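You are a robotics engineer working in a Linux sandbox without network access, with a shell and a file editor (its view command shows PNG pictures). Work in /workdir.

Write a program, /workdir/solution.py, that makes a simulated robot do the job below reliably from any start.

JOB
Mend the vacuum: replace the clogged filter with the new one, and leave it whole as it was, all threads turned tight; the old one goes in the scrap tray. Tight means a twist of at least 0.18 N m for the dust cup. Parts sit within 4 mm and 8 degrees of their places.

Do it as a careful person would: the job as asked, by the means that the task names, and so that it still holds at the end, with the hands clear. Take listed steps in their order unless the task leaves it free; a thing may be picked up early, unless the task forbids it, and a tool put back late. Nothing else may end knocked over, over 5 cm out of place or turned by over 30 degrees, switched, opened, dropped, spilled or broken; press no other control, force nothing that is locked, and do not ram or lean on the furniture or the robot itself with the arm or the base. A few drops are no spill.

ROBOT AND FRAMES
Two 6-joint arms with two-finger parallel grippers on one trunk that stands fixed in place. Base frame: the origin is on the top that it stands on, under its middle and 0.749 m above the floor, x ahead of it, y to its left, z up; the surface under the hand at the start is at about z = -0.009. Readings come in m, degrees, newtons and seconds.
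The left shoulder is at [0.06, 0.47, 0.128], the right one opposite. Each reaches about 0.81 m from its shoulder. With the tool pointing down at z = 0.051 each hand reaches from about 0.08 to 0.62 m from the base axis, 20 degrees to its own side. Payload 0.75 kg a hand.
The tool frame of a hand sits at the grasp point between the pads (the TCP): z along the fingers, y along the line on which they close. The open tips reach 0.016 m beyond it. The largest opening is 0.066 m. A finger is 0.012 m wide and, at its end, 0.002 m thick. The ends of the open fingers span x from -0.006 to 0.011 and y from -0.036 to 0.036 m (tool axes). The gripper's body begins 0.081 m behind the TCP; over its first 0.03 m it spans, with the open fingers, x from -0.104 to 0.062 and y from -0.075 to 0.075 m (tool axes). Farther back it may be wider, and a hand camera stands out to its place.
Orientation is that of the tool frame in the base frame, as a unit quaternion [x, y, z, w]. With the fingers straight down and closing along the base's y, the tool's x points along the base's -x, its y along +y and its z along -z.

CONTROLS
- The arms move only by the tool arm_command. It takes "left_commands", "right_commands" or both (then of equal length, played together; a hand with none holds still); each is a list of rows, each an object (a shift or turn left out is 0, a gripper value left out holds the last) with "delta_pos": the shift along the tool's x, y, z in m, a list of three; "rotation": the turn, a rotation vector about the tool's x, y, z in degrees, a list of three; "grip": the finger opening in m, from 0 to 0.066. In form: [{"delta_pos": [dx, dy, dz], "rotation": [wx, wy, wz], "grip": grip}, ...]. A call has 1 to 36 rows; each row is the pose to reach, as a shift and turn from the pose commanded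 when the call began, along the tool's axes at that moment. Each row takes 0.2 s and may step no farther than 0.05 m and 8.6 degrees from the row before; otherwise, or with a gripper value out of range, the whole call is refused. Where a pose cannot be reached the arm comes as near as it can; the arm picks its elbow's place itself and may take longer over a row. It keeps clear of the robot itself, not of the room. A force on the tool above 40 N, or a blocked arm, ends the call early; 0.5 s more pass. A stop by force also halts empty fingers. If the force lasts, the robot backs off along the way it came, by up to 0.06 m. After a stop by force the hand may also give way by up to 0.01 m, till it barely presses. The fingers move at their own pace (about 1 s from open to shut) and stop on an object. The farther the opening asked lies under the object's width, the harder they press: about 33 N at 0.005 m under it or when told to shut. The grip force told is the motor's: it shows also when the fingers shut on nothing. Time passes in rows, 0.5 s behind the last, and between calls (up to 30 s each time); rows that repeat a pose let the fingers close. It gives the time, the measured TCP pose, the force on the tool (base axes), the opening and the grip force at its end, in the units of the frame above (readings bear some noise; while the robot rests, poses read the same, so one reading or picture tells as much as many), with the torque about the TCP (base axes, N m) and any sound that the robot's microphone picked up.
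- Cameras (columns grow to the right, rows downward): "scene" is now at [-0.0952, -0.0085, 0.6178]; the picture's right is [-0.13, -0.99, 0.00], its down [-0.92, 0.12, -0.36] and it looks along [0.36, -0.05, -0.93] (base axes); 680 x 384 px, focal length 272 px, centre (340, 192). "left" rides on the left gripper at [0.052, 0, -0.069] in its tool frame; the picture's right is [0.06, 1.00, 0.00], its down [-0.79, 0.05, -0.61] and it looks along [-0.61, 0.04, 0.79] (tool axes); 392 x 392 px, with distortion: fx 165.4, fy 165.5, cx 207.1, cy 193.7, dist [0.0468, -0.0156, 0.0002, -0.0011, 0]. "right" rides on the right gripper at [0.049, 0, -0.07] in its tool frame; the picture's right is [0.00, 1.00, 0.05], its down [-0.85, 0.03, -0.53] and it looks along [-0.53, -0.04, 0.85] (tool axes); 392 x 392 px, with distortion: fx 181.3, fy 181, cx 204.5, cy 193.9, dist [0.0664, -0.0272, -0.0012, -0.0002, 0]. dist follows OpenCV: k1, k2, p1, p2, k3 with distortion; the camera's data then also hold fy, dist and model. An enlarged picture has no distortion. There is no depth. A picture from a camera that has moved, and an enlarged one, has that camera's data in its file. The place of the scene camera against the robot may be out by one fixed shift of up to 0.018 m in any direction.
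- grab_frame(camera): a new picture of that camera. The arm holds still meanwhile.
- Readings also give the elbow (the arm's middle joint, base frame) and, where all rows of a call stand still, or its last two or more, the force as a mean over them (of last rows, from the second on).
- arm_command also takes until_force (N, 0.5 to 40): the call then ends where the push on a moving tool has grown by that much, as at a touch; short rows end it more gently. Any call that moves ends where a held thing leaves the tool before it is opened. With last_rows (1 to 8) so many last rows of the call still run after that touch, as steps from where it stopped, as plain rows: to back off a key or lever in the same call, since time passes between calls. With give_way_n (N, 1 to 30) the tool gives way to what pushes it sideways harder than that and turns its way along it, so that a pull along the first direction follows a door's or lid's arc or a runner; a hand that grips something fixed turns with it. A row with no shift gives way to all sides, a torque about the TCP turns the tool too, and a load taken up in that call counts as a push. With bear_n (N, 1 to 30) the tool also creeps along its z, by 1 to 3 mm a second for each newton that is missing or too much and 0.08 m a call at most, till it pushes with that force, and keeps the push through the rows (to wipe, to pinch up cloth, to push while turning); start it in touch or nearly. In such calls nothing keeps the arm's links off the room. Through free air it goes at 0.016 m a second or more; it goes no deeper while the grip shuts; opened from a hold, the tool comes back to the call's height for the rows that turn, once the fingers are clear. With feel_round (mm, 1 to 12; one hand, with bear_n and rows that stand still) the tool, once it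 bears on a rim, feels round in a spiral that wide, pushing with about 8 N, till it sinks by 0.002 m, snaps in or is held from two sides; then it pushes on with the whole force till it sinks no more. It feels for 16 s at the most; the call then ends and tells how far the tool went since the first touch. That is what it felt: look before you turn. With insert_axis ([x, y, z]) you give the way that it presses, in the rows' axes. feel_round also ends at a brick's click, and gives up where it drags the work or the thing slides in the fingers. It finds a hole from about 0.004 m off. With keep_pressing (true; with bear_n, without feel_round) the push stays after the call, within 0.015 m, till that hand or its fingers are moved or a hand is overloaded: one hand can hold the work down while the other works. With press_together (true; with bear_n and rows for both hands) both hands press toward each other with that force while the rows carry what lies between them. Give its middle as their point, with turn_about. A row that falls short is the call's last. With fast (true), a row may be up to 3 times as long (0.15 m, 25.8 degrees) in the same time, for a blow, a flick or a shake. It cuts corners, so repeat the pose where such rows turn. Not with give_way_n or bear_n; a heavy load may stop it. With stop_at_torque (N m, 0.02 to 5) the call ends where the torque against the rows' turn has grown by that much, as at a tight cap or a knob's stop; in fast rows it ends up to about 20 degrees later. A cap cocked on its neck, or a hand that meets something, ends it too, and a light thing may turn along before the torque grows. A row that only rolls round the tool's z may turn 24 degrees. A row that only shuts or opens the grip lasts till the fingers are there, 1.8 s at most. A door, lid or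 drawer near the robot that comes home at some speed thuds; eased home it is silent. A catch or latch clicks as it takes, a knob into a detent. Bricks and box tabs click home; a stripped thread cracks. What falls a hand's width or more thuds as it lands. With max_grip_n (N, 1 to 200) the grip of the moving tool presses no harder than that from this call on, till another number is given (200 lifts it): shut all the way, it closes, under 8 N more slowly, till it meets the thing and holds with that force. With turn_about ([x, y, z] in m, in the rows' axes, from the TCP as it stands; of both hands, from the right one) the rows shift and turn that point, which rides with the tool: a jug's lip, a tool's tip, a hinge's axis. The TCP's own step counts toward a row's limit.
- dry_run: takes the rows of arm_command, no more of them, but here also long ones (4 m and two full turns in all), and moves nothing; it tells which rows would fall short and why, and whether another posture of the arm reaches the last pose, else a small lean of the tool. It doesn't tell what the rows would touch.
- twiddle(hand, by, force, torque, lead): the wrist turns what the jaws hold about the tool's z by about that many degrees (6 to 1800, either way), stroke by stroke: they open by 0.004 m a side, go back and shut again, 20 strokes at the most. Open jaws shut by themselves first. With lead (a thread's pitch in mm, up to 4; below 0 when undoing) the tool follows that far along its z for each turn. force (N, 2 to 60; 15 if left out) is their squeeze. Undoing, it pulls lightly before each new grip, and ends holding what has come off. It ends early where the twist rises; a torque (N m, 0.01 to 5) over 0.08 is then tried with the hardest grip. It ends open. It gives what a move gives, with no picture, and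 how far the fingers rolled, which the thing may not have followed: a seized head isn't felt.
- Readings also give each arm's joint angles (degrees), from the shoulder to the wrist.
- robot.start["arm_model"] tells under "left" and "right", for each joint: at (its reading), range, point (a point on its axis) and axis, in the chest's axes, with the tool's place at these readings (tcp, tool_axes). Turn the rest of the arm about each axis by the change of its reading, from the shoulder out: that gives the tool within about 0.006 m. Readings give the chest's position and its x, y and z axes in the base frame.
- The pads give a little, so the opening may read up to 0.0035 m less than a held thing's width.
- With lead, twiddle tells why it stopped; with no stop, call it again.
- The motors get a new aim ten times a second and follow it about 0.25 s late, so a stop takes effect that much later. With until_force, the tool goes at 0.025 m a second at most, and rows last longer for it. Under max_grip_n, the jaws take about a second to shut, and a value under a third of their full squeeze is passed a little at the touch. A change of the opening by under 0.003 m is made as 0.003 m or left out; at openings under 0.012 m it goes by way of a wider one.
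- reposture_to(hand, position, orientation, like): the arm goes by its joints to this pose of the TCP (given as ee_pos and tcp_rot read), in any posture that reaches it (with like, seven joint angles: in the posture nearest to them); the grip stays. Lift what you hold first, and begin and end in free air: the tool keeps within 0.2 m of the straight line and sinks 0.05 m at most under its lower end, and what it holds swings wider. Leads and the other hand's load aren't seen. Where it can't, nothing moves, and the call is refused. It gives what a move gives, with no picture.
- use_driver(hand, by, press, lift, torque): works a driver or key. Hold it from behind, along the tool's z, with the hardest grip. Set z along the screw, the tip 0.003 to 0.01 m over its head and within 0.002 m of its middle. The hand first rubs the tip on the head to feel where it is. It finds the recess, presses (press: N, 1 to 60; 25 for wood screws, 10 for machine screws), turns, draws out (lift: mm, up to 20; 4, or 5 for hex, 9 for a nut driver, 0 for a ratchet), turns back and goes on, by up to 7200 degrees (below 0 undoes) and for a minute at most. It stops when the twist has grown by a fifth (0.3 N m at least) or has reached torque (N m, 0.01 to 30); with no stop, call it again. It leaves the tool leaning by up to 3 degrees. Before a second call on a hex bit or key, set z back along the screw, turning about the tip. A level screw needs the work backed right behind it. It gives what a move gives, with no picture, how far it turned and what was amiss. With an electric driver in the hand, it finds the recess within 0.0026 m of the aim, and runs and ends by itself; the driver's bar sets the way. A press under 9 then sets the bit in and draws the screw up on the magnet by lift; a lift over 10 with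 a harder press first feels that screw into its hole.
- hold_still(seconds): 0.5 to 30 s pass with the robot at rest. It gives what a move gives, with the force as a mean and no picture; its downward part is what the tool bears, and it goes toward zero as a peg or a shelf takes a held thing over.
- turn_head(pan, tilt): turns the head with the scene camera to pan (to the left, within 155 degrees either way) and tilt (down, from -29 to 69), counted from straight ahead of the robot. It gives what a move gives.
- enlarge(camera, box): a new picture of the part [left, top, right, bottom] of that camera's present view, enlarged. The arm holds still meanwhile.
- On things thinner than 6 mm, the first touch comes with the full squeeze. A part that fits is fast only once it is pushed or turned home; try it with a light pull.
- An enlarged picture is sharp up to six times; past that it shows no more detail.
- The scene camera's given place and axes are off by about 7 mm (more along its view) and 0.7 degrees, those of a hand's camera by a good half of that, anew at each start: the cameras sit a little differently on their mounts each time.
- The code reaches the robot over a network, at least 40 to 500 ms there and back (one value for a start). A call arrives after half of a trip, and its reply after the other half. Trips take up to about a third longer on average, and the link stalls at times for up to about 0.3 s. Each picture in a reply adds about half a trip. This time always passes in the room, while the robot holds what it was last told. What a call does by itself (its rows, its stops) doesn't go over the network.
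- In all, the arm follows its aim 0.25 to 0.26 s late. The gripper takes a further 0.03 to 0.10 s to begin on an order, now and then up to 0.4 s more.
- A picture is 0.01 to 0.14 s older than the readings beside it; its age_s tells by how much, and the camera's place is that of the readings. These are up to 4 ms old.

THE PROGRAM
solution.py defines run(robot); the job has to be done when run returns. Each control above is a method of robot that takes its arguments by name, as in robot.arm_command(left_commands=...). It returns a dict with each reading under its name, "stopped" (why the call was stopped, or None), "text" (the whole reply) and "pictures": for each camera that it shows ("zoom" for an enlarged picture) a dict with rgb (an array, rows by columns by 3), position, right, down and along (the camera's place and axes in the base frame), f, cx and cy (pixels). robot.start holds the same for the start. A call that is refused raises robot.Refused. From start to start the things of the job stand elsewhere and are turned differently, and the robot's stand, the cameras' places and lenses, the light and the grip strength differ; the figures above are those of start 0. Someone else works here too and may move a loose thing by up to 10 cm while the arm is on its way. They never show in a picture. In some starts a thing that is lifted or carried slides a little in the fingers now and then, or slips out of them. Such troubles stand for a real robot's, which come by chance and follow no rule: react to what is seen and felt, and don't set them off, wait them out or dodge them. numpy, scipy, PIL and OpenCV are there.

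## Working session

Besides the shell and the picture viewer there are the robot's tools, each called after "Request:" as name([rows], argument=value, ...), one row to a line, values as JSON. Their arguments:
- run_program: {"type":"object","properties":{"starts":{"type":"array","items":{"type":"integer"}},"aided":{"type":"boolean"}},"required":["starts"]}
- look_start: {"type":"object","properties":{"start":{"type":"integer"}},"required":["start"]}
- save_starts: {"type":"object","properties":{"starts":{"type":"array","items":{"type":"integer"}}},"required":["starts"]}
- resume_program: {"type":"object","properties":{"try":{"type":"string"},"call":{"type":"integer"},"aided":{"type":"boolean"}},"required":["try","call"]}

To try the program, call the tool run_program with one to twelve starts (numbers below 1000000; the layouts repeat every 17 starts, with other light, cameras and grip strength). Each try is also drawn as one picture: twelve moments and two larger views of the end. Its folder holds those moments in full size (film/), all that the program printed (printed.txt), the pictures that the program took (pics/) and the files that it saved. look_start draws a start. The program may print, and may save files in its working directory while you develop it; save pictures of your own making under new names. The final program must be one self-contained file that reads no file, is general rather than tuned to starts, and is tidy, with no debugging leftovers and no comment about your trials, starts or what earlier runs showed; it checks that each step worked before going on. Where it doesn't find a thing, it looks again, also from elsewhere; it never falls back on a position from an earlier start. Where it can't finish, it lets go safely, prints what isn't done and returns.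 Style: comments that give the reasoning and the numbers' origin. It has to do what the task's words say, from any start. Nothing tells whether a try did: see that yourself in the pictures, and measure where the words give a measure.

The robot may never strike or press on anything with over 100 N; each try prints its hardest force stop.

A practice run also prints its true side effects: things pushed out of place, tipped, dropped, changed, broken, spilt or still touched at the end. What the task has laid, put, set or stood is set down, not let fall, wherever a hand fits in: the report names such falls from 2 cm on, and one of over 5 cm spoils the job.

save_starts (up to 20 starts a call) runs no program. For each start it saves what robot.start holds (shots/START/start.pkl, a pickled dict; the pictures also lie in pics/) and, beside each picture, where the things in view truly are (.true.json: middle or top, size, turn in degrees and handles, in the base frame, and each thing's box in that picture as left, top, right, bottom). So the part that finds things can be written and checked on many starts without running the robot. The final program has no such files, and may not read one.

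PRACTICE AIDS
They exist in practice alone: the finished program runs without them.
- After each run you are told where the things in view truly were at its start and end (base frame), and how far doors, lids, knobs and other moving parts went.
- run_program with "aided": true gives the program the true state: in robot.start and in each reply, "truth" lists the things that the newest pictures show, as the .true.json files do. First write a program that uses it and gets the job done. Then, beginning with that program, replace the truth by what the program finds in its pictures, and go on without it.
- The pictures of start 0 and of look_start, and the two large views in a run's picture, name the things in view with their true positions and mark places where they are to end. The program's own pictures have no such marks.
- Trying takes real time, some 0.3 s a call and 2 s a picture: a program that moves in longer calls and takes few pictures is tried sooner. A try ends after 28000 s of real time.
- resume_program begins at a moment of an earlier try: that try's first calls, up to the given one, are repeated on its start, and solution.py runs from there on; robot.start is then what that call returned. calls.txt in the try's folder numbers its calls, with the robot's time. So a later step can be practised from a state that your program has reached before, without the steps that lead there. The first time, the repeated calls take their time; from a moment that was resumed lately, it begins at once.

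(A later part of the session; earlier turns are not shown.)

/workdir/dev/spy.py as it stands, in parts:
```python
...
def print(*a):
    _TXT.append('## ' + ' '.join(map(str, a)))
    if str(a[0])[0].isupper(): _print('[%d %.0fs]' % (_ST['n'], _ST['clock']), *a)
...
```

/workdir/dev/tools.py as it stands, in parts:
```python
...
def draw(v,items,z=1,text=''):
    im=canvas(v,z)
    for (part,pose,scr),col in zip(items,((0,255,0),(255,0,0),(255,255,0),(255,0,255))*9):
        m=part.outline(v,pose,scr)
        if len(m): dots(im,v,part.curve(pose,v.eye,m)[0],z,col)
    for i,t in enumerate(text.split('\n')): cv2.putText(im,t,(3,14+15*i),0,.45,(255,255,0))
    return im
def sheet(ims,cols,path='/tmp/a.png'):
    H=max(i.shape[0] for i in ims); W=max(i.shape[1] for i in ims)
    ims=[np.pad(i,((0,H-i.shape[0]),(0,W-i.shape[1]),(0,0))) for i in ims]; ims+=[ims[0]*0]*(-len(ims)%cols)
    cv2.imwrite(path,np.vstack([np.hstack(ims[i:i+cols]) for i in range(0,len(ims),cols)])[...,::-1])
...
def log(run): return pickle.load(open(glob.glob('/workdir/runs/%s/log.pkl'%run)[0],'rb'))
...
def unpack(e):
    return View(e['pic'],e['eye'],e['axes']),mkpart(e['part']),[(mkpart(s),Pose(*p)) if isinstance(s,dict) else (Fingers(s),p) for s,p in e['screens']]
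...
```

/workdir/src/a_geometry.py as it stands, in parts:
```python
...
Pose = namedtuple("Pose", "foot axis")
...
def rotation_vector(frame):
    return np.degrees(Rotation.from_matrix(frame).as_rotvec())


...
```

```bash
cd /workdir; sed -n 1,330p src/f_*.py
```

```text
# ---------------------------------------------------------------- the job

# Heights over the body's foot at nominal size, from the same fits as the shapes.
NECK_MM = 92  # the top of the body
TIGHT_MM, LOOSE_MM = 80, 84  # the cup's foot when screwed home, and when resting on the thread's start
RISE_PER_DEGREE = 0.004 / 550  # it takes up to 550 degrees from the one to the other
# The job asks for 0.18 N m. The wrist's friction and the noise add up to 0.1 N m to the reading.
TIGHT_READING = 0.33
# The twist rises evenly over the thread's last 30 degrees, and reads this much where the cup meets its stop.
HOME_READING = 0.42


def shape_with(stack):
    """The shape of the body with these parts on it, of which only the outermost shows."""
    return BODY.under(stack[-1].shape, stack[-1].seat_mm, loose=stack[-1].shape is not CUP) if stack else BODY


class Job:
    """The repair. Each step starts from empty hands and the present state of things, so it can be tried again."""

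    def __init__(self, robot):
        self.link = Link(robot)
        self.arms = [Arm(self.link, side) for side in SHOULDER]
        self.bench = Bench(self.link)
        self.plan = Planner(self.bench, self.arms)
        # Each part is gripped high on its straight wall, so that it hangs steady and the tips clear the body.
        self.vacuum = Part("vacuum", VACUUM, grasp_mm=120)
        self.body = Part("body", BODY, grasp_mm=66)
        self.cup = Part("dust cup", CUP, grasp_mm=48, seat_mm=TIGHT_MM)
        self.cage = Part("cage", CAGE, grasp_mm=28, seat_mm=NECK_MM)
        self.old = Part("clogged filter", FILTER, grasp_mm=31, seat_mm=83)
        self.new = Part("new filter", FILTER, grasp_mm=31, seat_mm=83)
        self.bench.parts = [self.vacuum, self.cup, self.cage, self.old, self.new]
        self.stack = [self.old, self.cage, self.cup]  # what sits on the body, the innermost first
        self.worker, self.holder = self.arms
        self.holder_level = None  # the height of the holder's TCP while it is down at the body
        self.place = None  # where the vacuum is worked on
        self.home = None  # where it stood before it was carried there
        self.work_tilt = None  # the worker's tilt over that place
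        self.cup_level = None  # how high the cup sat at first
        self.last_seen = np.array([0.2, 0, TABLE])  # round where a lost part is looked for first

    def restack(self, stack):
        self.stack, self.vacuum.shape = stack, shape_with(stack)

    # Finding things

    def look_round(self):
        """Calibrate the cameras, map the bench, and find the tray, the vacuum and the new filter."""
        self.link.call("turn_head", pan=0, tilt=69)
        self.bench.survey()
        for arm in self.arms:
            arm.relax()
            arm.rise(0.32)  # a hand may start right beside the leaflet's top edge
            self.rest(arm)
            if not (arm.calibrate() or any(arm.calibrate() for _ in self.lookouts([arm]))):
                raise Trouble(f"the {arm.side} camera does not show the fingers")
        self.clear_view()
        self.bench.survey()
        self.find_tray()
        # The fit gives the vacuum's distance as if it had its nominal size; standing on the table gives the true one.
        view, pose = self.search(self.vacuum)[1:]
        scale = (TABLE - view.eye[2]) / (pose.foot[2] - view.eye[2])
        for part in (self.body, *self.bench.parts):
            part.scale *= scale
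        self.find(self.vacuum)
        self.find(self.new)

    def clear_view(self):
        self.let_go()
        for arm in self.arms:
            self.rest(arm)

    def lookouts(self, arms):
        """Take these hands in turn to a few places high over the table (others on a retry). Gives the hand at each."""
        for turn in np.array([0, -50, 50]) + self.plan.dice.uniform(-40, 40) * self.plan.retrying:
            for arm in sorted(arms, key=lambda arm: length(self.last_seen - SHOULDER[arm.side])):
                tcp, frame = self.plan.rest(arm, arm.bearing(self.last_seen) + turn)
                if self.plan.merit(arm, tcp[None], frame, (), ())[0] > 0.01:
                    self.travel(arm, tcp, frame)
                    yield arm
                    self.rest(arm)

    def find_tray(self):
        if not (self.bench.see_tray() or any(self.bench.see_tray() for _ in self.lookouts(self.arms))):
            raise Trouble("the scrap tray is not to be seen")

    def search(self, part):
        """Look for a part with the head, then with the hands. Gives the hand that saw it, the view and the pose."""
        self.clear_view()
        arms = [arm.bulk() for arm in self.arms]
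        for fallen in (False, True) if part.shape.dips else (False,):
            found = self.bench.find(part, fallen, self.bench.overview(), self.bench.look, 1, self.last_seen, arms)
            if found:
                return None, *found
            for arm in self.lookouts(self.arms):
                found = self.bench.find(part, fallen, arm.look([arm.pose()[0]], 1), arm.look, 6, self.last_seen, ())
                if found:
                    return arm, *found
        raise Trouble(f"the {part.name} is not to be seen")

    def find(self, part):
        """Make sure that a part's place on the table is known."""
        if not part.pose:
            arm, view, pose = self.search(part)
            if arm:
                part.pose = arm.plumb(view, part, pose)
            else:  # from as far as the head, the table tells the distance better than the part's size does
                pose = settled(pose)
                level = TABLE + pose.foot[2] - part.bottom(pose)
                part.pose = Pose(view.on_level(view.pixel(pose.foot), level), pose.axis)
        self.last_seen = part.pose.foot

    # Taking and putting down

    def travel(self, arm, tcp, frame):
        path = self.plan.way(arm, (tcp, frame))
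        if path is None:
            raise Trouble(f"the {arm.side} arm has no clear way")
        arm.follow(path)

    def rest(self, arm):
        tcp, frame = self.plan.resting_pose(arm)
        if length(tcp - arm.pose()[0]) > 0.02:
            self.travel(arm, tcp, frame)

    def hover(self, arm, part, frame):
        """Bring the open hand right over a part on the table, by its own camera."""
        self.last_seen = part.pose.foot
        self.travel(arm, over(part, part.pose) + UP * 0.01, frame)
        for reach in (0.03, 0.006, 0.006):
            arm.sight(part, reach)
            tcp = over(part, part.pose)
            if length((tcp - arm.pose()[0])[:2]) < 0.003 and length(rotation_vector(frame.T @ arm.pose()[1])) < 1.5:
                break
            arm.go(tcp, frame)

    def clasp(self, arm, part, pose, frame, screens=()):
        """Sink from above a part, centre the fingers on it and shut them."""
        # A long way down may drift sideways, so there is a look on the way, before the tips reach the wall.
        for gap in (0.042, 0) if arm.pose()[0][2] > part.grasp_point(pose)[2] + 0.07 else (0,):
            arm.settle(np.r_[part.grasp_point(pose)[:2], arm.pose()[0][2]], frame, within=0.0015)
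            arm.go(part.grasp_point(pose) + UP * gap, frame, pace=0.012)
            view = arm.look([pose.foot, arm.pose()[0]], part.radius + 0.012)
            fit = part.locate(view, pose, 0.007, arm.doubt / 2, depth=0.003, screens=[*arm.fingers(), *screens])
            if not fit:
                raise Trouble(f"the {part.name} is not between the fingers")
            pose = fit.pose
        arm.settle(part.grasp_point(pose), frame)
        arm.grip(0)
        if not arm.holds(part):
            raise Trouble(f"the fingers did not shut on the {part.name}")
        arm.carry(part, pose)
        # The pads have centred the part between them and squared it.
        arm.hold = Pose(arm.hold.foot * [1, 0, 1], unit(arm.hold.axis * [1, 0, 1]))
        part.pose = None

    def lift(self, arm, level):
        """Raise the load straight up until it is seen to hang clear over a level."""
        for _ in range(3):
            lack = level + CARRY_GAP - arm.load.bottom(arm.load_pose())
            if lack > 0.005:
                arm.shift(UP * lack, pace=0.009)
                arm.sight_load()

    def take(self, arm, part, frame):
        """Pick a part up from the table and see that it came along."""
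        self.hover(arm, part, frame)
        if length((part.pose.foot - self.last_seen)[:2]) > 0.04:  # too far for the grasp's room to be trusted
            raise Trouble(f"the {part.name} has been moved")
        self.clasp(arm, part, part.pose, frame)
        grasped = arm.hold
        arm.shift(UP * CARRY_GAP, pace=0.009)
        arm.sight_load()
        if length(arm.hold.foot - grasped.foot) > 0.012:  # only the fingertips would be left on its wall
            self.set_down(arm, arm.pose()[0], frame)
            raise Trouble(f"the {part.name} slid in the fingers")
        self.lift(arm, arm.table)

    def release(self, arm):
        """Open the fingers and draw them up clear of what they held. Gives where that was left."""
        part, pose = arm.load, arm.load_pose()
        arm.load = None
        arm.grip(min(2 * part.radius + 0.016, WIDE_OPEN))
        arm.go(np.r_[arm.pose()[0][:2], part.top(pose) + HEADROOM], arm.pose()[1], pace=0.012)
        if arm.reading("width") < WIDE_OPEN - 0.003:
            arm.grip(WIDE_OPEN)
        return pose

    def bring(self, arm, tcp, frame, *also):
        """Carry the load to a pose and see that it still hangs as it did. Gives the view of it."""
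        before = arm.hold
        self.travel(arm, tcp, frame)
        view = arm.sight_load(*also)
        if angle_between(before.axis, arm.hold.axis) > 12:
            raise Trouble(f"the {arm.load.name} has swung in the fingers")
        return view

    def set_down(self, arm, place, frame, floor=0.0):
        """Lower the load until it is borne, let it go and see that it stays."""
        part = arm.load
        arm.go(*arm.pose_over(place, frame, floor + 0.008), pace=0.008)
        arm.press_down()
        part.pose = settled(self.release(arm))
        self.last_seen = part.pose.foot
        arm.sight(part, 0.008)
        arm.table -= floor

    def put(self, arm, place, frame):
        self.bring(arm, *arm.pose_over(place, frame, CARRY_GAP))
        self.set_down(arm, place, frame)

    def stand_up(self, part):
        """Find a part, and stand it up if it has fallen over. That takes two moves where it lies awkwardly."""
        for _ in range(5):
            self.find(part)
            if stands(part.pose):
                return
            merit, frame, arm = max(((*self.plan.fallen_grasp(arm, part), arm) for arm in self.arms),
                                    key=lambda choice: choice[0])
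            if merit < CRAMPED:
                break
            self.clear_view()
            self.take(arm, part, frame)
            self.put(arm, *self.plan.spot(arm, self.last_seen))
        raise Trouble(f"the {part.name} has fallen over and cannot be stood up")

    def stage(self, part, taker, grasps, balls=()):
        """Have a part standing where a hand can take it with one of these grasps, clear of these balls.

        That hand moves it if it can. Else the other one hands it over, leaning out farther with each try.
        """
        giver = self.plan.other(taker)
        for least_lean in (-30, 30, 45, 30):
            self.stand_up(part)
            foot = part.pose.foot
            if self.plan.grasp(taker, part, foot, grasps, balls)[0] > FAIR:
                return
            self.let_go()
            choices = [(*self.plan.grasp(arm, part, foot, ALL_GRASPS[ALL_GRASPS[:, 1] >= lean], ()), arm)
                       for arm, lean in ((taker, -30), (giver, least_lean))]
            merit, frame, arm = max(choices, key=lambda choice: min(choice[0], FAIR) + 0.005 * (choice[2] is taker))
            if merit < CRAMPED:
                break
            self.rest(self.plan.other(arm))
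            self.take(arm, part, frame)
            self.put(arm, *self.plan.spot(arm, foot, taker, grasps, balls))
            self.rest(giver)
        raise Trouble(f"the {part.name} is out of reach")

    # The holder

    def holder_height(self):
        """Where the holder grips: with its fingers under the cup's rim, and its camera clear of the table."""
        return max(0.056, TIGHT_MM * self.vacuum.mm - 0.018)

    def holder_poses(self):
        return self.plan.holder_poses(self.holder, self.vacuum.pose.foot, self.holder_height())

    def set_up(self):
        """Share out the hands, and stand the vacuum where both can work on it."""
        vacuum = self.vacuum
        self.find(vacuum)
        if self.place is not None and length((vacuum.pose.foot - self.place)[:2]) < 0.03:
            return
        self.clear_view()
        movable = self.cup.seat_mm == TIGHT_MM  # it is carried by its cup
        self.worker, self.holder, foot, frame = self.plan.work_place(vacuum, self.holder_height(), movable)
        if frame is not None:
            self.hover(self.worker, vacuum, frame)
            self.home = vacuum.pose.foot if self.home is None else self.home
            self.take(self.worker, vacuum, frame)
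            self.put(self.worker, foot, frame)
        self.place = vacuum.pose.foot
        frame, stations = self.holder_poses()
        centres, radii = self.holder.balls(joint_angles(self.holder.side, np.array(stations), frame), WIDE_OPEN)
        self.plan.reserved = [np.c_[row, radii] for row in centres]

    def get_ready(self):
        self.set_up()
        self.stage(self.new, self.worker, UPRIGHT_GRASPS, self.plan.reserved)

    def hold_body(self):
        """Bring the holder in from the side in three stages, each aimed by its camera, and grip the body."""
        if self.holder_level:
            return
        self.set_up()
        holder, vacuum = self.holder, self.vacuum
        level = vacuum.pose.foot[2]
        self.rest(self.worker)
        self.travel(holder, *self.plan.rest(holder, holder.bearing(vacuum.pose.foot)))
        frame, (hold, off, high) = self.holder_poses()
        holder.reposture(high, frame)
        self.holder_level = hold[2]
        holder.go((high + off) / 2, frame)
        holder.doubt = 6.0
        for share, reach in ((0, 0.03), (0.5, 0.008), (0.93, 0.005)):
            holder.sight(vacuum, reach)
            frame, (hold, off, high) = self.holder_poses()
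            holder.settle(off + share * (hold - off), frame, within=0.002)
        holder.settle(hold, frame)
        holder.grip(0)
        if not holder.holds(vacuum):
            raise Trouble("the fingers did not shut on the vacuum's body")
        holder.shift(-UP * 0.001)
        self.holder_level = holder.pose()[0][2]
        vacuum.pose = Pose(np.r_[vacuum.pose.foot[:2], level], UP)

    def let_go(self):
        """Open the holder, if it is at the body, and draw it back the way it came."""
        if not self.holder_level:
            return
        holder = self.holder
        self.rest(self.worker)
        if holder.holds(self.vacuum):  # it is to stand on the table, but not be pressed on it
            holder.shift(UP * (self.holder_level + 0.0005 - holder.pose()[0][2]), pace=0.005)
        tcp, frame = holder.pose()
        holder.grip(WIDE_OPEN)
        _, (_, off, high) = self.plan.holder_poses(holder, tcp, 0)
        holder.go(off, frame, pace=0.012)
        holder.go(high, frame)
        holder.tilt, holder.doubt, holder.table = np.eye(3), 6.0, TABLE
        holder.reposture(*self.plan.rest(holder, holder.bearing(tcp)))
        self.holder_level = None

    # Work on the body

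    def work_frame(self, roll=0):
        return self.plan.worker_frame(self.holder, self.vacuum.pose.foot, roll)
```

```bash
cd /workdir; sed -n 330,600p src/f_*.py; cat dev/knock.py
```

```text
    def on_body(self, mm, gap=0.0):
        """The upright pose on the body's axis at a nominal height, with a gap added."""
        return Pose(self.vacuum.pose.foot + UP * (mm * self.vacuum.mm + gap), UP)

    def inspect(self):
        """Look down on the held body with the empty worker hand."""
        self.hold_body()
        self.hover(self.worker, self.vacuum, self.work_frame())
        self.work_tilt = self.worker.tilt

    def outermost(self):
        """The pose of the outermost part on the body, seen from over it, or None if it is not there."""
        part, worker = self.stack[-1], self.worker
        seeds = [self.on_body(part.seat_mm, gap) for gap in (0, 0.004, 0.008, 0.012)]
        view = worker.look(part.ends(seeds[1]), part.radius + 0.012)
        fit = part.best_fit(view, seeds, 0.003, 2, 0, [*worker.fingers(), (self.body, self.vacuum.pose)])
        return fit.pose if fit and fit.support > 0.55 else None

    def grasp_outermost(self):
        part = self.stack[-1]
        self.inspect()
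        pose = self.outermost()
        if not pose:
            raise Trouble(f"the {part.name} is not to be seen on the body")
        self.clasp(self.worker, part, pose, self.work_frame(), [(self.body, self.vacuum.pose)])

    def proud(self, part, pose):
        """How far a part stands above its seat."""
        return pose.foot[2] - self.on_body(part.seat_mm).foot[2]

    def remove(self, part):
        """Take the outermost part off the body and stand it on the table."""
        worker = self.worker
        if part not in self.stack:
            return self.find(part)
        self.grasp_outermost()
        if part is self.cup:
            self.unscrew()
        worker.shift(UP * 0.012, pace=0.004)
        self.lift(worker, self.on_body(shape_with(self.stack[:-1]).height).foot[2])
        self.restack(self.stack[:-1])
        taker = self.scrapper()[:2] if part is self.old else ()
        self.put(worker, *self.plan.spot(worker, self.vacuum.pose.foot, *taker))

    def regrip(self, tcp, roll):
        """Let go of the cup, roll the hand back and grip again for the next stroke."""
        worker = self.worker
        worker.load = None
        worker.grip(WIDE_OPEN)
        worker.settle(tcp, self.work_frame(roll))
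        worker.grip(0)
        worker.load = self.cup

    def unscrew(self):
        """Turn the cup off stroke by stroke, pulling lightly: pressed on the thread's start, it jams backward."""
        worker, cup = self.worker, self.cup
        tcp, rise = worker.pose()[0], RISE_PER_DEGREE * 2 * HALF_STROKE
        self.cup_level = self.cup_level or worker.load_pose().foot[2]
        for _ in range(12):
            if cup.seat_mm >= LOOSE_MM and self.comes_off():
                return
            self.regrip(tcp, -HALF_STROKE)
            worker.shift(UP * 0.0005)
            worker.go(np.r_[tcp[:2], worker.pose()[0][2] + rise], self.work_frame(HALF_STROKE))
            tcp = tcp + UP * rise * (cup.seat_mm < LOOSE_MM)
            cup.seat_mm = min(cup.seat_mm + 1000 * rise, LOOSE_MM)
            self.restack(self.stack)
        raise Trouble("the dust cup does not come off")

    def comes_off(self):
        """Draw the cup up in short steps. It is put back if it draws the holder along or slides in the fingers."""
        worker, grasped, level = self.worker, self.worker.hold, self.holder.pose()[0][2]
        for _ in range(3):
            before = worker.pose()
            worker.shift(UP * 0.007)
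            if self.holder.pose()[0][2] > level + 0.0015:
                worker.go(*before)
                return False
        worker.sight_load()
        if length(worker.hold.foot - grasped.foot) < 0.008:
            return True
        worker.press_down()
        worker.hold = grasped
        return False

    def insert(self, part):
        """Carry the worker's load over the body, aim it there and press it into its seat."""
        worker, vacuum = self.worker, self.vacuum
        worker.tilt = self.work_tilt
        view = self.bring(worker, *worker.pose_to_put(self.on_body(vacuum.shape.height, CARRY_GAP), self.work_frame()),
                          vacuum.pose.foot)
        for mm, gap, tilt, within in ((vacuum.shape.height, 0.008, 1, 0.001), (NECK_MM, 0.006, 0.05, 0.001),
                                      (NECK_MM, 0.003, 0.05, 0.0005)):
            view = view or worker.sight_load(vacuum.pose.foot)
            fit = vacuum.refine(view, vacuum.pose, tilt, 0.002, [*worker.fingers(), (part, worker.load_pose())])
            if fit.support > 0.6:
                vacuum.pose = worker.plumb(view, vacuum, fit.pose)
            worker.settle(*worker.pose_to_put(self.on_body(mm, gap), self.work_frame()), within)
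            view = None
        worker.press_down()
        # A part that has caught on a rim stands several millimetres too high; the job allows 4.
        if self.proud(part, worker.load_pose()) > 0.003:
            worker.feel_in()
        if self.proud(part, worker.load_pose()) > 0.004:
            raise Trouble(f"the {part.name} does not go home")

    def install(self, part):
        """Take a part from the table, seat it on the body and see that it sits there."""
        worker = self.worker
        if part not in self.stack:
            self.stage(part, worker, UPRIGHT_GRASPS, self.plan.reserved)
            self.inspect()
            self.take(worker, part, self.plan.grasp(worker, part, part.pose.foot, UPRIGHT_GRASPS)[1])
            self.insert(part)
            self.restack(self.stack + [part])
            self.release(worker)
        self.inspect()
        pose = self.outermost()
        if not pose or self.proud(part, pose) > 0.004:
            self.remove(part)
            raise Trouble(f"the {part.name} does not sit right")

    def tighten(self):
        """Screw the cup on stroke by stroke, pressing lightly, and see that it got tight at the thread's end."""
        worker, cup = self.worker, self.cup
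        self.install(cup)
        self.grasp_outermost()
        tcp, turned, stroke = worker.pose()[0], 0, 2 * HALF_STROKE - 5
        for _ in range(14):
            self.regrip(tcp - UP * min(RISE_PER_DEGREE * turned, 0.004), HALF_STROKE)
            worker.shift(-UP * 0.0015)
            before = worker.joints()[5]
            # The free thread takes about 0.03 N m. The stop is set short of tight, because it acts late.
            stopped = worker.twist(stroke, RISE_PER_DEGREE * stroke, stop_at_torque=0.15)
            turned += worker.joints()[5] - before
            if stopped and worker.joints()[5] - before < stroke - 15 and self.top_up():
                break
        else:
            raise Trouble("the dust cup does not get tight")
        self.release(worker)
        cup.seat_mm = TIGHT_MM
        self.restack(self.stack)
        self.inspect()
        proud = self.on_body(TIGHT_MM).foot[2] - self.cup_level
        # A crossed thread jams within the first turn, with the cup 2 mm or more too high.
        if turned < 400 and proud > 0.0012:
            self.remove(cup)
            raise Trouble("the dust cup jammed short of home")

    def top_up(self):
        """Turn on in small steps until two readings in a row say tight, then a little more. True if it got tight."""
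        worker, torques = self.worker, [0]
        while len(torques) < 9 and min(torques[-2:]) < TIGHT_READING:
            worker.twist(1.5 if torques[-1] > TIGHT_READING else 3)
            torques.append(worker.reading("torque")[2])
        tight = min(torques[-2:]) >= TIGHT_READING
        for _ in range(4):
            if tight and worker.reading("torque")[2] < HOME_READING:
                worker.twist(1.5)
        worker.relax()
        return tight

    # Clearing up

    def scrapper(self):
        """The arm that best reaches into the scrap tray, the grasps with which it does, and their frames there."""
        foot = self.bench.tray.middle + UP * TRAY_FLOOR
        merits, frames, arm = max(((*self.plan.grasps(arm, self.old, foot[None], ALL_GRASPS, (), ["tray"]), arm)
                                   for arm in self.arms), key=lambda choice: choice[0].max())
        good = merits[0] > max(merits.max() - 0.012, -0.03)
        if not good.any():
            raise Trouble("no hand reaches the scrap tray")
        return arm, ALL_GRASPS[good], frames[0, good]

    def scrapped(self):
        """Whether the old filter is in the tray, seen with the hands out of the way."""
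        self.clear_view()
        self.find_tray()
        self.find(self.old)
        return distance_to_block(self.old.grasp_point(self.old.pose) * [1, 1, 0], self.bench.tray) <= 0

    def scrap(self):
        """Stand the old filter in the middle of the tray."""
        part, self.plan.reserved = self.old, []
        if self.scrapped():
            return
        arm, grasps, frames = self.scrapper()
        self.stage(part, arm, grasps)
        merits, takes = self.plan.grasps(arm, part, part.pose.foot[None], grasps)
        best = self.plan.choose(merits)
        self.take(arm, part, takes[0, best])
        middle, frame = self.bench.tray.middle, frames[best]
        self.bring(arm, *arm.pose_over(middle, frame, TRAY_RIM + CARRY_GAP))
        if self.bench.tray_has_moved():
            self.bench.tray = self.bench.tray._replace(margin=0.1)  # it may be anywhere within 10 cm now
            raise Trouble("the scrap tray is not where it was")
        self.set_down(arm, middle, frame, TRAY_FLOOR)
        if not self.scrapped():
            raise Trouble("the clogged filter is not in the tray")

    def tidy(self):
        """Draw the hands back, and carry the vacuum home if it was moved."""
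        self.clear_view()
        self.find(self.vacuum)
        if self.home is not None and length((self.vacuum.pose.foot - self.home)[:2]) > 0.02:
            frame = self.plan.carrying_frame(self.worker, self.vacuum, self.vacuum.pose.foot, self.home)[1]
            self.take(self.worker, self.vacuum, frame)
            self.put(self.worker, self.home, frame)
            self.clear_view()

    # The whole

    def recover(self):
        """After a mishap: free the hands, stand down what they carry, and draw them back."""
        for arm in self.arms:
            if self.holder_level and arm is self.holder:
                continue
            arm.relax()
            arm.doubt = 6.0
            if arm.load and not arm.holds(arm.load):
                self.last_seen = arm.pose()[0] * [1, 1, 0]
            if arm.load in self.stack or (arm.load and not arm.holds(arm.load)):
                arm.load = None
            if arm.load:
                arm.sight_load()
                self.lift(arm, self.vacuum.top(self.vacuum.pose) if self.holder_level else arm.table)
                self.put(arm, *self.plan.spot(arm, arm.pose()[0]))
            else:
                arm.grip(WIDE_OPEN)
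                arm.rise(0.24)
        self.clear_view()

    def attempt(self, step, *arguments):
        """Try a step several times, freeing the hands between the tries. True if it worked."""
        for count in range(6):
            self.plan.retrying = count > 1
            try:
                if count:
                    self.recover()
                step(*arguments)
                return True
            except Exception as trouble:  # whatever went wrong, the hands must not be left holding things
                print(f"Trouble: {trouble}.")
        return False

    def run(self):
        steps = [("find the things", self.look_round), ("get the work place ready", self.get_ready)]
        steps += [(f"take the {part.name} off", self.remove, part) for part in (self.cup, self.cage, self.old)]
        steps += [(f"fit the {part.name}", self.install, part) for part in (self.new, self.cage, self.cup)]
        steps += [("turn the dust cup tight", self.tighten), ("put the clogged filter in the scrap tray", self.scrap),
                  ("leave the vacuum in its place", self.tidy)]
        while steps and self.attempt(*steps[0][1:]):
            steps.pop(0)
        if steps:
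            self.attempt(self.recover)
            print("Not done: " + "; ".join(step[0] for step in steps) + ".")


def run(robot):
    Job(robot).run()

def _knock(self, part, rng):
    self.stage(part, self.worker, UPRIGHT_GRASPS, self.plan.reserved)
    arm = self.worker; foot = part.pose.foot
    if part is not self.cup:
        self.take(arm, part, self.plan.grasp(arm, part, foot, UPRIGHT_GRASPS)[1])
        place = self.plan.spot(arm, foot)[0]
        G = lattice(np.arange(-150, 151, 15), [40]); m, fr = self.plan.grasps(arm, part, place[None], G); k = np.argmax((m[0] > 0.005) + rng.uniform(0, .5, len(G)))
        self.travel(arm, np.r_[place[:2], arm.table + 0.07], fr[0, k]); arm.shift(UP * (arm.table + 0.006 - part.bottom(arm.load_pose()))); arm.press_down()
        part.pose = Pose(np.r_[self.release(arm).foot[:2], arm.table], UP); self.rest(arm)
        t = [t for t in self.link.call("grab_frame", camera="scene").get("truth", []) if part.name in t["name"]]
        return print("Knocked", part.name, G[k], [(x["centre"], x["tilt"]) for x in t])
    for _ in range(200):
        yaw = rng.uniform(-180, 180); d = about(UP, yaw)[:, 0]
        frame = tool_frame(arm.bearing(foot) + (yaw - arm.bearing(foot)) % 180 - 90)
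        z = foot[2] + part.height + (0.004 if part is self.cup else 0.008)
        a, b = [np.r_[(foot + d * s)[:2], z] for s in (-part.radius - 0.02, 0.045 if part is self.cup else 0.025)]
        zone = foot + d * np.linspace(0, part.height + 0.06, 6)[:, None] + UP * 0.02
        if self.plan.merit(arm, np.array([a, b]), frame, [part], self.plan.other_balls(arm)).min() > 0.01 and self.bench.distance(zone, [part], self.plan.other_balls(arm)).min() > part.radius + 0.015 and self.bench.inside(zone).min() > 0.1:
            break
    arm.grip(0.004); self.travel(arm, a + UP * 0.04, frame); arm.go(a, frame); arm.go(b, frame, pace=0.012); arm.shift(UP * 0.06); arm.grip(WIDE_OPEN)
    t = [t for t in self.link.call("grab_frame", camera="scene").get("truth", []) if part.name in t["name"]]
    print("Knocked", part.name, np.round(d[:2], 1), [(x["centre"], x["tilt"]) for x in t])
_bfind = Bench.find
def _bf(self, part, fallen, *a):
    if _FAST and part.shape.dips: return _bfind(self, part, False, *a) or _bfind(self, part, True, *a)
    return _bfind(self, part, fallen, *a)
Bench.find = _bf
_FAST = True
def _check(self, part):
    self.stage(part, self.worker, UPRIGHT_GRASPS, self.plan.reserved)
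    self.hover(self.worker, part, self.plan.grasp(self.worker, part, part.pose.foot, UPRIGHT_GRASPS)[1])
Job.knock, Job.check = _knock, _check
_att0 = Job.attempt
def _att1(self, step, *a):
    ok = _att0(self, step, *a)
    rng = np.random.default_rng(int(abs(self.link.robot.start["left_ee_pos"][0]) * 1e5))
    if ok and step.__name__ == "remove" and a[0] is self.old:
        for part in (self.new, self.cage, self.cup, self.cage):
            _att0(self, self.knock, part, rng)
            print("Stood", part.name, _att0(self, self.check, part))
            if not part.pose or not stands(part.pose): return False
    return ok
Job.attempt = _att1
_lookouts = Job.lookouts
def _lo(self, arms):
    if _FAST and self.plan.retrying: return iter(())
    return _lookouts(self, arms[:1] if not _FAST else [self.worker]) if _FAST else _lookouts(self, arms)
Job.lookouts = _lo
```

```bash
cd /workdir; for s in 96 85 110 115; do echo == $s; grep -v '^\[' runs/044_start$s/printed.txt | cut -c1-220 | tail -40; done; ls runs/044_start96; cat dev/tr.sh; cat dev/spy.py; cat dev/tools.py
```

```text
== 96
== 85
== 110
== 115
calls.txt
film
film.png
log.pkl
pics
printed.txt
solution.py
trace.txt
#!/bin/bash
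# tr.sh run from to
awk -v a=$2 -v b=$3 '/^[0-9]/{n=$1} n>=a&&n<=b' /workdir/runs/$1/trace.txt | grep -v -E '(look|enlarged)$' | sed -E 's/ +/ /g; s/\[ /[/g; s/^([0-9]+) [0-9]+s ([a-z_]+>)*([a-z_]+>[a-z_]+)/\1 \3/; s/ [0-9.]+s$//' | cut -c1-${4:-210}


# ======== development only: log everything
import pickle as _pk, traceback as _tb, time as _time, sys as _sys
np.set_printoptions(precision=4, suppress=True, linewidth=200, legacy='1.25')
_LOG = []; _TXT = []; _ST = dict(n=0, truth={}, clock=0, depth=0)
_print = print
def print(*a):
    _TXT.append('## ' + ' '.join(map(str, a)))
    if str(a[0])[0].isupper(): _print('[%d %.0fs]' % (_ST['n'], _ST['clock']), *a)
def _where():
    f = _sys._getframe(2); out = []
    while f:
        n = f.f_code.co_name
        if n[0] not in '_<' and n not in ('call', 'send', 'follow', 'run', 'attempt', 'main') and 'self' in f.f_locals: out.append(n)
        f = f.f_back
    return '>'.join(out[::-1])
class _Spy:
    def __init__(s, r): s.r = r; s.start = r.start; s.Refused = r.Refused; _LOG.append(dict(kind='start', n=0, rep=r.start))
    def __getattr__(s, name):
        def _f(**k):
            w = _where()
            try: rep = getattr(s.r, name)(**k)
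            except s.Refused as e:
                _TXT.append('REFUSED %s %s %s' % (w, name, e)); raise
            _ST['n'] += 1; _ST['clock'] = rep.get('clock', _ST['clock']); line = '%d %.0fs %s' % (_ST['n'], _ST['clock'], w)
            h = 'left' if 'left_commands' in k else 'right' if 'right_commands' in k else k.get('hand')
            if h:
                line += ' %s %s F%s T%s w%.1f g%.0f' % (h[0], np.round(np.array(rep[h + '_ee_pos']) * 1000, 1), np.round(rep[h + '_wrist_force']).astype(int), rep[h + '_torque'][2], rep[h + '_width'] * 1000, rep[h + '_gripper_force'])
                extra = [l for l in rep['text'].split('\n') if l.strip() and l.split(':')[0] not in rep and 'joints allow' not in l]
                snd = {kk: v for kk, v in rep.items() if 'sound' in kk or 'heard' in kk}
                if rep['stopped'] or extra or snd: line += ' !! %s %s %s' % (rep['stopped'], ' '.join(extra)[:300], snd or '')
            for t in rep.get('truth') or []:
                o = _ST['truth'].get(t['name']); _ST['truth'][t['name']] = t
                if 'centre' in t and 'inside' not in t['name'] and (o is None or length(np.subtract(o['centre'], t['centre'])) > .0015 or abs((o.get('tilt') or 0) - (t.get('tilt') or 0)) > 1):
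                    line += ' {%s %s t%s y%s}' % (t['name'].replace('steel filter ', '').replace('vacuum ', ''), np.round(np.array(t['centre']) * 1000).astype(int), t.get('tilt'), t.get('yaw'))
            _TXT.append(line)
            _LOG.append(dict(kind='call', n=_ST['n'], name=name, where=w, rep=rep, args=k))
            return rep
        return _f
_vinit = View.__init__
def _vi(self, picture, eye, axes):
    _vinit(self, picture, eye, axes); self.n = _ST['n']; self.picture = {k: picture[k] for k in ('rgb', 'f', 'cx', 'cy')}
    _LOG.append(dict(kind='view', n=self.n, where=_where(), pic=self.picture, eye=eye, axes=axes, truth=dict(_ST['truth'])))
View.__init__ = _vi
def _pd(p): return dict(name=p.name, scale=p.scale, grasp=p.grasp_mm, height=float(p.shape.height))
def _wrap(fn):
    def _g(self, view, seeds, *a, **k):
        _ST['depth'] += 1; t = _time.process_time()
        try: fit = fn(self, view, seeds, *a, **k)
        finally: _ST['depth'] -= 1
        if not _ST['depth']:
            import inspect; b = inspect.signature(fn).bind(self, view, seeds, *a, **k); b.apply_defaults(); b = dict(b.arguments)
            scr = [(s.reading('width') if isinstance(s, Arm) else _pd(s), tuple(p)) for s, p in b.pop('screens')]
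            sd = [tuple(seeds)] if isinstance(seeds, Pose) else [tuple(x) for x in seeds]; w = _where(); ref = sd[0] if 'load' in w else sd[len(sd) // 2]
            _LOG.append(dict(kind='fit', fn=fn.__name__, n=view.n, where=w, part=_pd(self), pic=view.picture, eye=view.eye, axes=view.axes, seeds=sd, ref=ref, screens=scr,
                             args={x: y for x, y in b.items() if x not in ('self', 'view', 'seeds', 'pose')}, fit=fit and (tuple(fit.pose), fit.support), truth=dict(_ST['truth'])))
            _TXT.append('      fit %s: ' % self.name + ('NONE' if not fit else 'q%.2f foot %s d %s ax %s' % (fit.support, np.round(fit.pose.foot * 1000, 1), np.round((fit.pose.foot - ref[0]) * 1000, 1), np.round(np.degrees(fit.pose.axis[:2]), 1))) + ' %.1fs' % (_time.process_time() - t))
        return fit
    return _g
Part.best_fit = _wrap(Part.best_fit); Part.refine = _wrap(Part.refine)
import io as _io
class _P(_pk.Pickler):
    def reducer_override(s, o):
        if isinstance(o, type) and globals().get(o.__name__) is o and o.__module__ == Job.__module__: return eval, (o.__name__,)
        if isinstance(o, _Spy): return type(None), ()
        if isinstance(o, View): return View, (o.picture, o.eye, o.axes)
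        return NotImplemented
_JOB = []; _ji = Job.__init__
def _jinit(self, robot): _ji(self, robot); _JOB[:] = [self]
Job.__init__ = _jinit
def _snap(why):
    try:
        b = _io.BytesIO(); _P(b).dump(_JOB[0]); _LOG.append(dict(kind='snap', n=_ST['n'], why=why, job=b.getvalue()))
    except Exception as e: _TXT.append('snap failed %r' % e)
def _tinit(self, msg): Exception.__init__(self, msg); _TXT.append('## RAISED in ' + _where()); _snap(msg)
Trouble.__init__ = _tinit
_att = Job.attempt
def _attempt(self, step, *a): _snap('step %s %s' % (step.__name__, [getattr(x, "name", "") for x in a])); return _att(self, step, *a)
Job.attempt = _attempt
_run = run
def run(robot):
    try: _run(_Spy(robot))
    except Exception: print("CRASH", ">".join("%s:%d" % (f.name, f.lineno) for f in _tb.extract_tb(_sys.exc_info()[2])[3:]), repr(_sys.exc_info()[1]))
    finally:
        open('trace.txt', 'w').write('\n'.join(_TXT) + '\n'); _pk.dump(_LOG, open('log.pkl', 'wb'))
import glob,pickle,json,time
exec(''.join(open(f).read() for f in sorted(glob.glob('/workdir/src/*.py'))))
np.set_printoptions(precision=4,suppress=True,linewidth=200,legacy='1.25')
def canvas(v,z=1):
    return cv2.resize((255*(v.rgb/255.)**0.7).astype(np.uint8),None,fx=z,fy=z,interpolation=cv2.INTER_CUBIC)
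def dots(im,v,P,z=1,col=(0,255,0)):
    for p in (v.pixel(P)+.5)*z-.5:
        if abs(p).max()<5000: cv2.circle(im,(int(round(p[0])),int(round(p[1]))),0 if z<1.5 else 1,col,-1)
def draw(v,items,z=1,text=''):
    im=canvas(v,z)
    for (part,pose,scr),col in zip(items,((0,255,0),(255,0,0),(255,255,0),(255,0,255))*9):
        m=part.outline(v,pose,scr)
        if len(m): dots(im,v,part.curve(pose,v.eye,m)[0],z,col)
    for i,t in enumerate(text.split('\n')): cv2.putText(im,t,(3,14+15*i),0,.45,(255,255,0))
    return im
def sheet(ims,cols,path='/tmp/a.png'):
    H=max(i.shape[0] for i in ims); W=max(i.shape[1] for i in ims)
    ims=[np.pad(i,((0,H-i.shape[0]),(0,W-i.shape[1]),(0,0))) for i in ims]; ims+=[ims[0]*0]*(-len(ims)%cols)
    cv2.imwrite(path,np.vstack([np.hstack(ims[i:i+cols]) for i in range(0,len(ims),cols)])[...,::-1])
def layout(s): return {t['name']:t for f in glob.glob('/workdir/shots/%d/pics/*.true.json'%(s%17)) for t in json.load(open(f))['things']}
def true_scale(T): return (T['vacuum body']['size'][2]+T['dust cup']['size'][2]+T['steel filter cage']['size'][2])/.2371
def log(run): return pickle.load(open(glob.glob('/workdir/runs/%s/log.pkl'%run)[0],'rb'))
class Fingers:
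    hides=Arm.hides
    def __init__(s,w): s.w=w
    def reading(s,n): return s.w
def mkpart(d):
    h=round(d['height']); n=d['name']
    sh=(VACUUM if h>170 else BODY if h<100 else BODY.under(CAGE,92,True) if h>132 else BODY.under(FILTER,84,True)) if n=='vacuum' else CUP if 'cup' in n else CAGE if 'cage' in n else BODY if 'body' in n else FILTER
    p=Part(n,sh,d['grasp']); p.scale=d['scale']; return p
def unpack(e):
    return View(e['pic'],e['eye'],e['axes']),mkpart(e['part']),[(mkpart(s),Pose(*p)) if isinstance(s,dict) else (Fingers(s),p) for s,p in e['screens']]
def snaps(run): return [(e['n'],e['why'],e['job']) for e in log(run) if e['kind']=='snap']
def thaw(run,n): return pickle.loads([j for m,w,j in snaps(run) if m==n][0])
```

```bash
cd /workdir; sed -n 300,320p src/c_arm.py; free -g; nproc
```

```text
        """Find where the camera truly sits from the fingers, seen at two openings."""
        sights = []
        for opening in (0.03, WIDE_OPEN):
            self.grip(opening)
            view = self.look([self.pose()[0]], 0.055)
            view.eye, view.axes = self.mount.eye, self.mount.axes
            finger = FINGER_EDGES + LEFT * self.reading("width") / 2
            sights.append((view, *straight_edges(np.vstack([finger, finger * [1, -1, 1]]), 0.0015)))
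        eye, axes, support = true_camera(sights, reach=0.012, skew=0.3)
        if support > 0.7:
            self.eye, self.axes = eye, axes
        return support > 0.7

    def plumb(self, view, part, pose):
        """Take a part that stands on the table as a plumb line: right the hand's frame, the view and the pose."""
        if not stands(pose):
            return pose
        tcp, turn = self.pose()[0], swing(pose.axis, UP)
        if length(np.cross(view.eye - pose.foot, pose.axis)) < part.radius + 0.012:
            # Seen end on, the part shows where its top is but not how it leans.
            return Pose(part.ends(pose)[1] - UP * part.height, UP)
               total        used        free      shared  buff/cache   available
Mem:               3           0           3           0           0           3
Swap:              0           0           0
2
```

```bash
cd /workdir; for s in 96 85 110 115; do echo == $s; cat runs/044_start$s/printed.txt | cut -c1-220 | tail -30; ls runs/044_start$s; done; dev/tr.sh 044_start96 325 372 230
```

```text
== 96
[224 464s] Knocked new filter [-30  40] [([0.403, -0.133, 0.009], 91)]
[227 472s] Trouble: the new filter is not where it was.
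[296 602s] Stood new filter True
[315 650s] Knocked cage [150  40] [([0.35, -0.186, 0.013], 90)]
[326 667s] Stood cage True
[333 689s] Knocked dust cup [ 1.  -0.1] [([0.287, -0.337, 0.02], 90)]
[336 694s] Trouble: the dust cup is not where it was.
[372 758s] Trouble: the dust cup is not where it was.
[408 819s] Trouble: the dust cup is not where it was.
[443 881s] Trouble: the dust cup is not where it was.
[478 942s] Trouble: the dust cup is not where it was.
[513 1003s] Trouble: the dust cup is not where it was.
[513 1003s] Stood dust cup False
[519 1035s] Not done: take the clogged filter off; fit the new filter; fit the cage; fit the dust cup; turn the dust cup tight; put the clogged filter in the scrap tray; leave the vacuum in its place.
calls.txt
film
film.png
log.pkl
pics
printed.txt
solution.py
trace.txt
== 85
[239 458s] Knocked new filter [90 40] [([-0.008, 0.196, 0.007], 91)]
[243 468s] Trouble: the new filter is not where it was.
[310 593s] Stood new filter True
[332 648s] Knocked cage [-120   40] [([0.334, 0.132, 0.011], 90)]
[342 668s] Stood cage True
[349 688s] Knocked dust cup [ 0.5 -0.9] [([0.261, 0.157, 0.018], 90)]
[352 693s] Trouble: the dust cup is not where it was.
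[387 745s] Trouble: the dust cup is not where it was.
[423 804s] Trouble: the dust cup is not where it was.
[458 863s] Trouble: the dust cup is not where it was.
[493 922s] Trouble: the dust cup is not where it was.
[528 980s] Trouble: the dust cup is not where it was.
[528 980s] Stood dust cup False
[534 1002s] Not done: take the clogged filter off; fit the new filter; fit the cage; fit the dust cup; turn the dust cup tight; put the clogged filter in the scrap tray; leave the vacuum in its place.
calls.txt
film
film.png
log.pkl
pics
printed.txt
solution.py
trace.txt
== 110
[266 458s] Knocked new filter [135  40] [([0.322, -0.265, 0.006], 91)]
[270 463s] Trouble: the new filter is not where it was.
[367 605s] Stood new filter True
[392 650s] Knocked cage [75 40] [([0.339, -0.369, 0.009], 90)]
[399 660s] Trouble: the cage is not where it was.
calls.txt
film
film.png
pics
printed.txt
solution.py
== 115
[213 461s] Knocked new filter [-105   40] [([0.276, -0.481, 0.009], 91)]
[216 466s] Trouble: the new filter is not where it was.
[321 676s] Stood new filter True
[338 721s] Knocked cage [120  40] [([0.427, -0.298, 0.012], 90)]
[341 727s] Trouble: the cage is not where it was.
[389 818s] Trouble: the fingers did not shut on the cage.
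[431 910s] Stood cage True
[439 936s] Knocked dust cup [-0.9  0.4] [([0.249, -0.289, 0.019], 90)]
[443 940s] Trouble: the dust cup is not where it was.
[506 1065s] Stood dust cup True
[527 1122s] Knocked cage [75 40] [([0.434, -0.289, 0.012], 90)]
[535 1137s] Trouble: the cage is not where it was.
calls.txt
film
film.png
pics
printed.txt
solution.py
 fit cage: NONE
 fit cage: q0.80 foot [330.4 -187.3 -24. ] d [8.9 3.1 0.8] ax [-11.9 -4.2]
## Stood cage True
327 674s grip r [320.7 -191.3 52.9] F[2 3 4] T-0.15 w4.6 g0
328 679s travel r [175.2 -313.1 139.3] F[3 8 0] T0.21 w4.6 g0
329 681s go r [175.3 -312.9 100.6] F[1 0 7] T-0.15 w4.6 g0
330 685s go r [265.1 -325.7 100.3] F[-6 -7 0] T-0.27 w4.6 g0 {dust cup [287 -337 20] t90 y72.0}
331 shift>go r [265.4 -327.9 159.8] F[3 0 -9] T0.18 w4.6 g0
332 689s grip r [265.1 -327.1 161. ] F[1 0 -7] T0.22 w65.8 g0
333 689s 
## Knocked dust cup [1. -0.1] [([0.287, -0.337, 0.02], 90)]
334 hover>travel r [220.8 -318.9 139.9] F[-1 1 8] T-0.21 w65.8 g0
 fit dust cup: NONE
 fit dust cup: NONE
## RAISED in hover>sight
## Trouble: the dust cup is not where it was.
337 relax>reposture l [295.4 470.4 334. ] F[-2 0 -4] T-0.02 w66.0 g0
338 recover>grip l [295.4 470.4 334. ] F[-2 0 -5] T0.01 w66.0 g0
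339 relax>reposture r [220.8 -319. 139.8] F[1 1 0] T-0.05 w65.8 g0
340 recover>grip r [220.8 -319. 139.8] F[1 3 0] T-0.04 w65.8 g0
341 rise>go r [220.2 -318.8 240. ] F[2 0 -8] T0.2 w65.8 g0
342 rest>travel r [298.6 -468.5 328.2] F[-7 -2 -11] T0.14 w65.8 g0
343 search>overview
 fit dust cup: NONE
 fit dust cup: NONE
 fit dust cup: NONE
 fit dust cup: NONE
 fit dust cup: NONE
 fit dust cup: NONE
 fit dust cup: NONE
 fit dust cup: NONE
 fit dust cup: NONE
 fit dust cup: NONE
 fit dust cup: NONE
 fit dust cup: NONE
 fit dust cup: NONE
 fit dust cup: NONE
 fit dust cup: NONE
 fit dust cup: NONE
 fit dust cup: NONE
 fit dust cup: NONE
 fit dust cup: NONE
 fit dust cup: NONE
 fit dust cup: NONE
 fit dust cup: NONE
 fit dust cup: NONE
 fit dust cup: NONE
 fit dust cup: q0.45 foot [314.9 -356. -2.7] d [19.2 -20. -22.8] ax [-53.9 19.5]
 fit dust cup: q0.21 foot [217.3 -321.9 -3.1] d [-0.3 -1.2 0.2] ax [54.5 -17.7]
 fit dust cup: q0.87 foot [241.2 -322.6 19.8] d [-110.5 33.4 -0.3] ax [54.6 -17.5]
 fit dust cup: q0.24 foot [340.3 -354.4 19.3] d [0.6 -0.2 -0.8] ax [-54.5 17.5]
370 hover>travel r [287.6 -337.6 91. ] F[2 0 7] T0.12 w65.8 g0
 fit dust cup: NONE
 fit dust cup: NONE
## RAISED in stage>stand_up>take>hover>sight
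## Trouble: the dust cup is not where it was.
```

```bash
cd /workdir; cat > /tmp/v1.py <<'E'
exec(open('/workdir/dev/tools.py').read())
ims=[]
for run,rng in (('044_start96',(370,373)),('044_start85',(385,388))):
  for e in log(run):
    if e['kind']=='fit' and rng[0]<=e['n']<=rng[1]:
        v,p,scr=unpack(e)
        print(e['n'],e['where'],e['args'],e['fit'],e['ref'],len(e['seeds']), e['truth']['dust cup'])
        ims.append(draw(v,[(p,Pose(*e['ref']),scr)],1,'%d'%e['n']))
sheet(ims,2)
E
python3 /tmp/v1.py
```

```text
371 stage>stand_up>take>hover>sight>locate {'reach': 0.03, 'tilt': 6.0, 'depth': 0.015} None (array([ 0.2411, -0.3225,  0.02  ]), array([ 0.9523, -0.3051,  0.0024])) 25 {'name': 'dust cup', 'centre': [0.287, -0.337, 0.02], 'size': [0.052, 0.052, 0.103], 'yaw': 72.0, 'tilt': 90, 'foot_top_z': [-0.013, 0.053]}
372 stage>stand_up>take>hover>sight>locate {'reach': 0.05, 'tilt': 6, 'depth': 0.015} None (array([ 0.2411, -0.3225,  0.02  ]), array([ 0.9523, -0.3051,  0.0024])) 25 {'name': 'dust cup', 'centre': [0.287, -0.337, 0.02], 'size': [0.052, 0.052, 0.103], 'yaw': 72.0, 'tilt': 90, 'foot_top_z': [-0.013, 0.053]}
386 stage>stand_up>take>hover>sight>locate {'reach': 0.03, 'tilt': 6.0, 'depth': 0.015} ((array([0.246 , 0.2483, 0.0403]), array([ 0.5672, -0.7893, -0.235 ])), 0.5052871) (array([0.2697, 0.2301, 0.0202]), array([ 0.6582, -0.7526,  0.0204])) 25 {'name': 'dust cup', 'centre': [0.302, 0.191, 0.018], 'size': [0.053, 0.053, 0.105], 'yaw': 42.0, 'tilt': 90, 'foot_top_z': [-0.012, 0.047]}
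387 stage>stand_up>take>hover>sight>locate {'reach': 0.05, 'tilt': 6, 'depth': 0.015} None (array([0.2697, 0.2301, 0.0202]), array([ 0.6582, -0.7526,  0.0204])) 25 {'name': 'dust cup', 'centre': [0.302, 0.191, 0.018], 'size': [0.053, 0.053, 0.105], 'yaw': 42.0, 'tilt': 90, 'foot_top_z': [-0.012, 0.047]}
```

View /tmp/a.png

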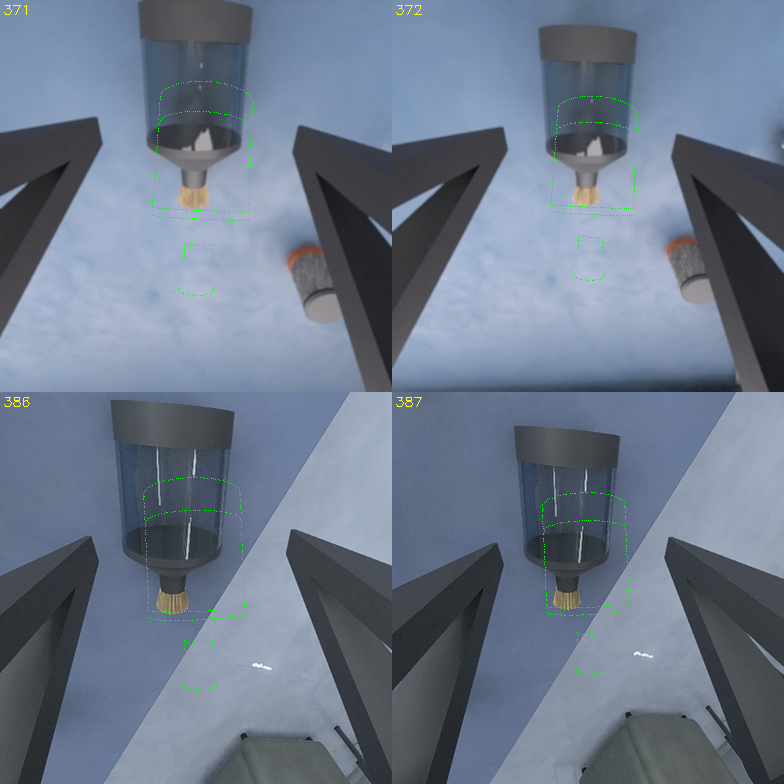

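```bash
cd /workdir; dev/tr.sh 044_start96 315 326 200; dev/tr.sh 044_start85 332 342 200; cat > /tmp/v1.py <<'E'
exec(open('/workdir/dev/tools.py').read())
ims=[]
for run,rng in (('044_start96',(315,326)),('044_start85',(332,342))):
  for e in log(run):
    if e['kind']=='fit' and rng[0]<=e['n']<=rng[1] and e['fit']:
        v,p,scr=unpack(e)
        ims.append(draw(v,[(p,Pose(*e['fit'][0]),scr)],1,'%d q%.2f'%(e['n'],e['fit'][1])))
    if e['kind']=='snap' and 300<e['n']<380:
        j=pickle.loads(e['job']); print(e['n'],[rotation_vector(a.tilt).round(1) for a in j.arms])
sheet(ims,4)
E
python3 /tmp/v1.py
```

```text
315 650s 
## Knocked cage [150 40] [([0.35, -0.186, 0.013], 90)]
316 hover>travel r [325.9 -203.4 79.2] F[-8 -9 -1] T0.04 w66.0 g0
 fit cage: NONE
 fit cage: q0.68 foot [355.4 -190.4 -24.5] d [31.2 13.8 -15.8] ax [-16.4 -1.9]
320 hover>go r [325.1 -193.8 49. ] F[8 10 -1] T-0.15 w66.0 g0
 fit cage: NONE
 fit cage: q0.61 foot [340.7 -193.2 -23.3] d [16.2 0.9 5.7] ax [-14.8 2.1]
323 hover>go r [321. -191. 52.2] F[1 0 2] T0.14 w66.0 g0
 fit cage: NONE
 fit cage: q0.80 foot [330.4 -187.3 -24. ] d [8.9 3.1 0.8] ax [-11.9 -4.2]
## Stood cage True
332 648s 
## Knocked cage [-120 40] [([0.334, 0.132, 0.011], 90)]
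333 hover>travel l [307.1 136.1 79.3] F[-6 9 0] T0.01 w66.0 g0
 fit cage: NONE
 fit cage: q0.58 foot [362.1 130.2 -28.4] d [56.2 -7.2 -18.5] ax [-12. 8.4]
336 hover>go l [337.4 146.8 41.6] F[7 -11 -2] T0.06 w66.0 g0
 fit cage: NONE
 fit cage: q0.56 foot [346.5 129.3 -47.2] d [8.4 -17.7 -10. ] ax [-5.7 -2.4]
339 hover>go l [337.5 125.5 31.5] F[-4 9 2] T0.15 w66.0 g0
 fit cage: NONE
 fit cage: q0.58 foot [360.4 123.6 -57.9] d [22.8 -2. -11. ] ax [-12.3 8.6]
342 hover>go l [338.7 133.6 24.3] F[0 -6 5] T0.2 w65.9 g0
## Stood cage True
336 [array([0., 0., 0.]), array([24.4, 20.5, -0. ])]
372 [array([0., 0., 0.]), array([24.4, 20.5, -0. ])]
352 [array([-17.8,  27.3,   1.3]), array([0., 0., 0.])]
```

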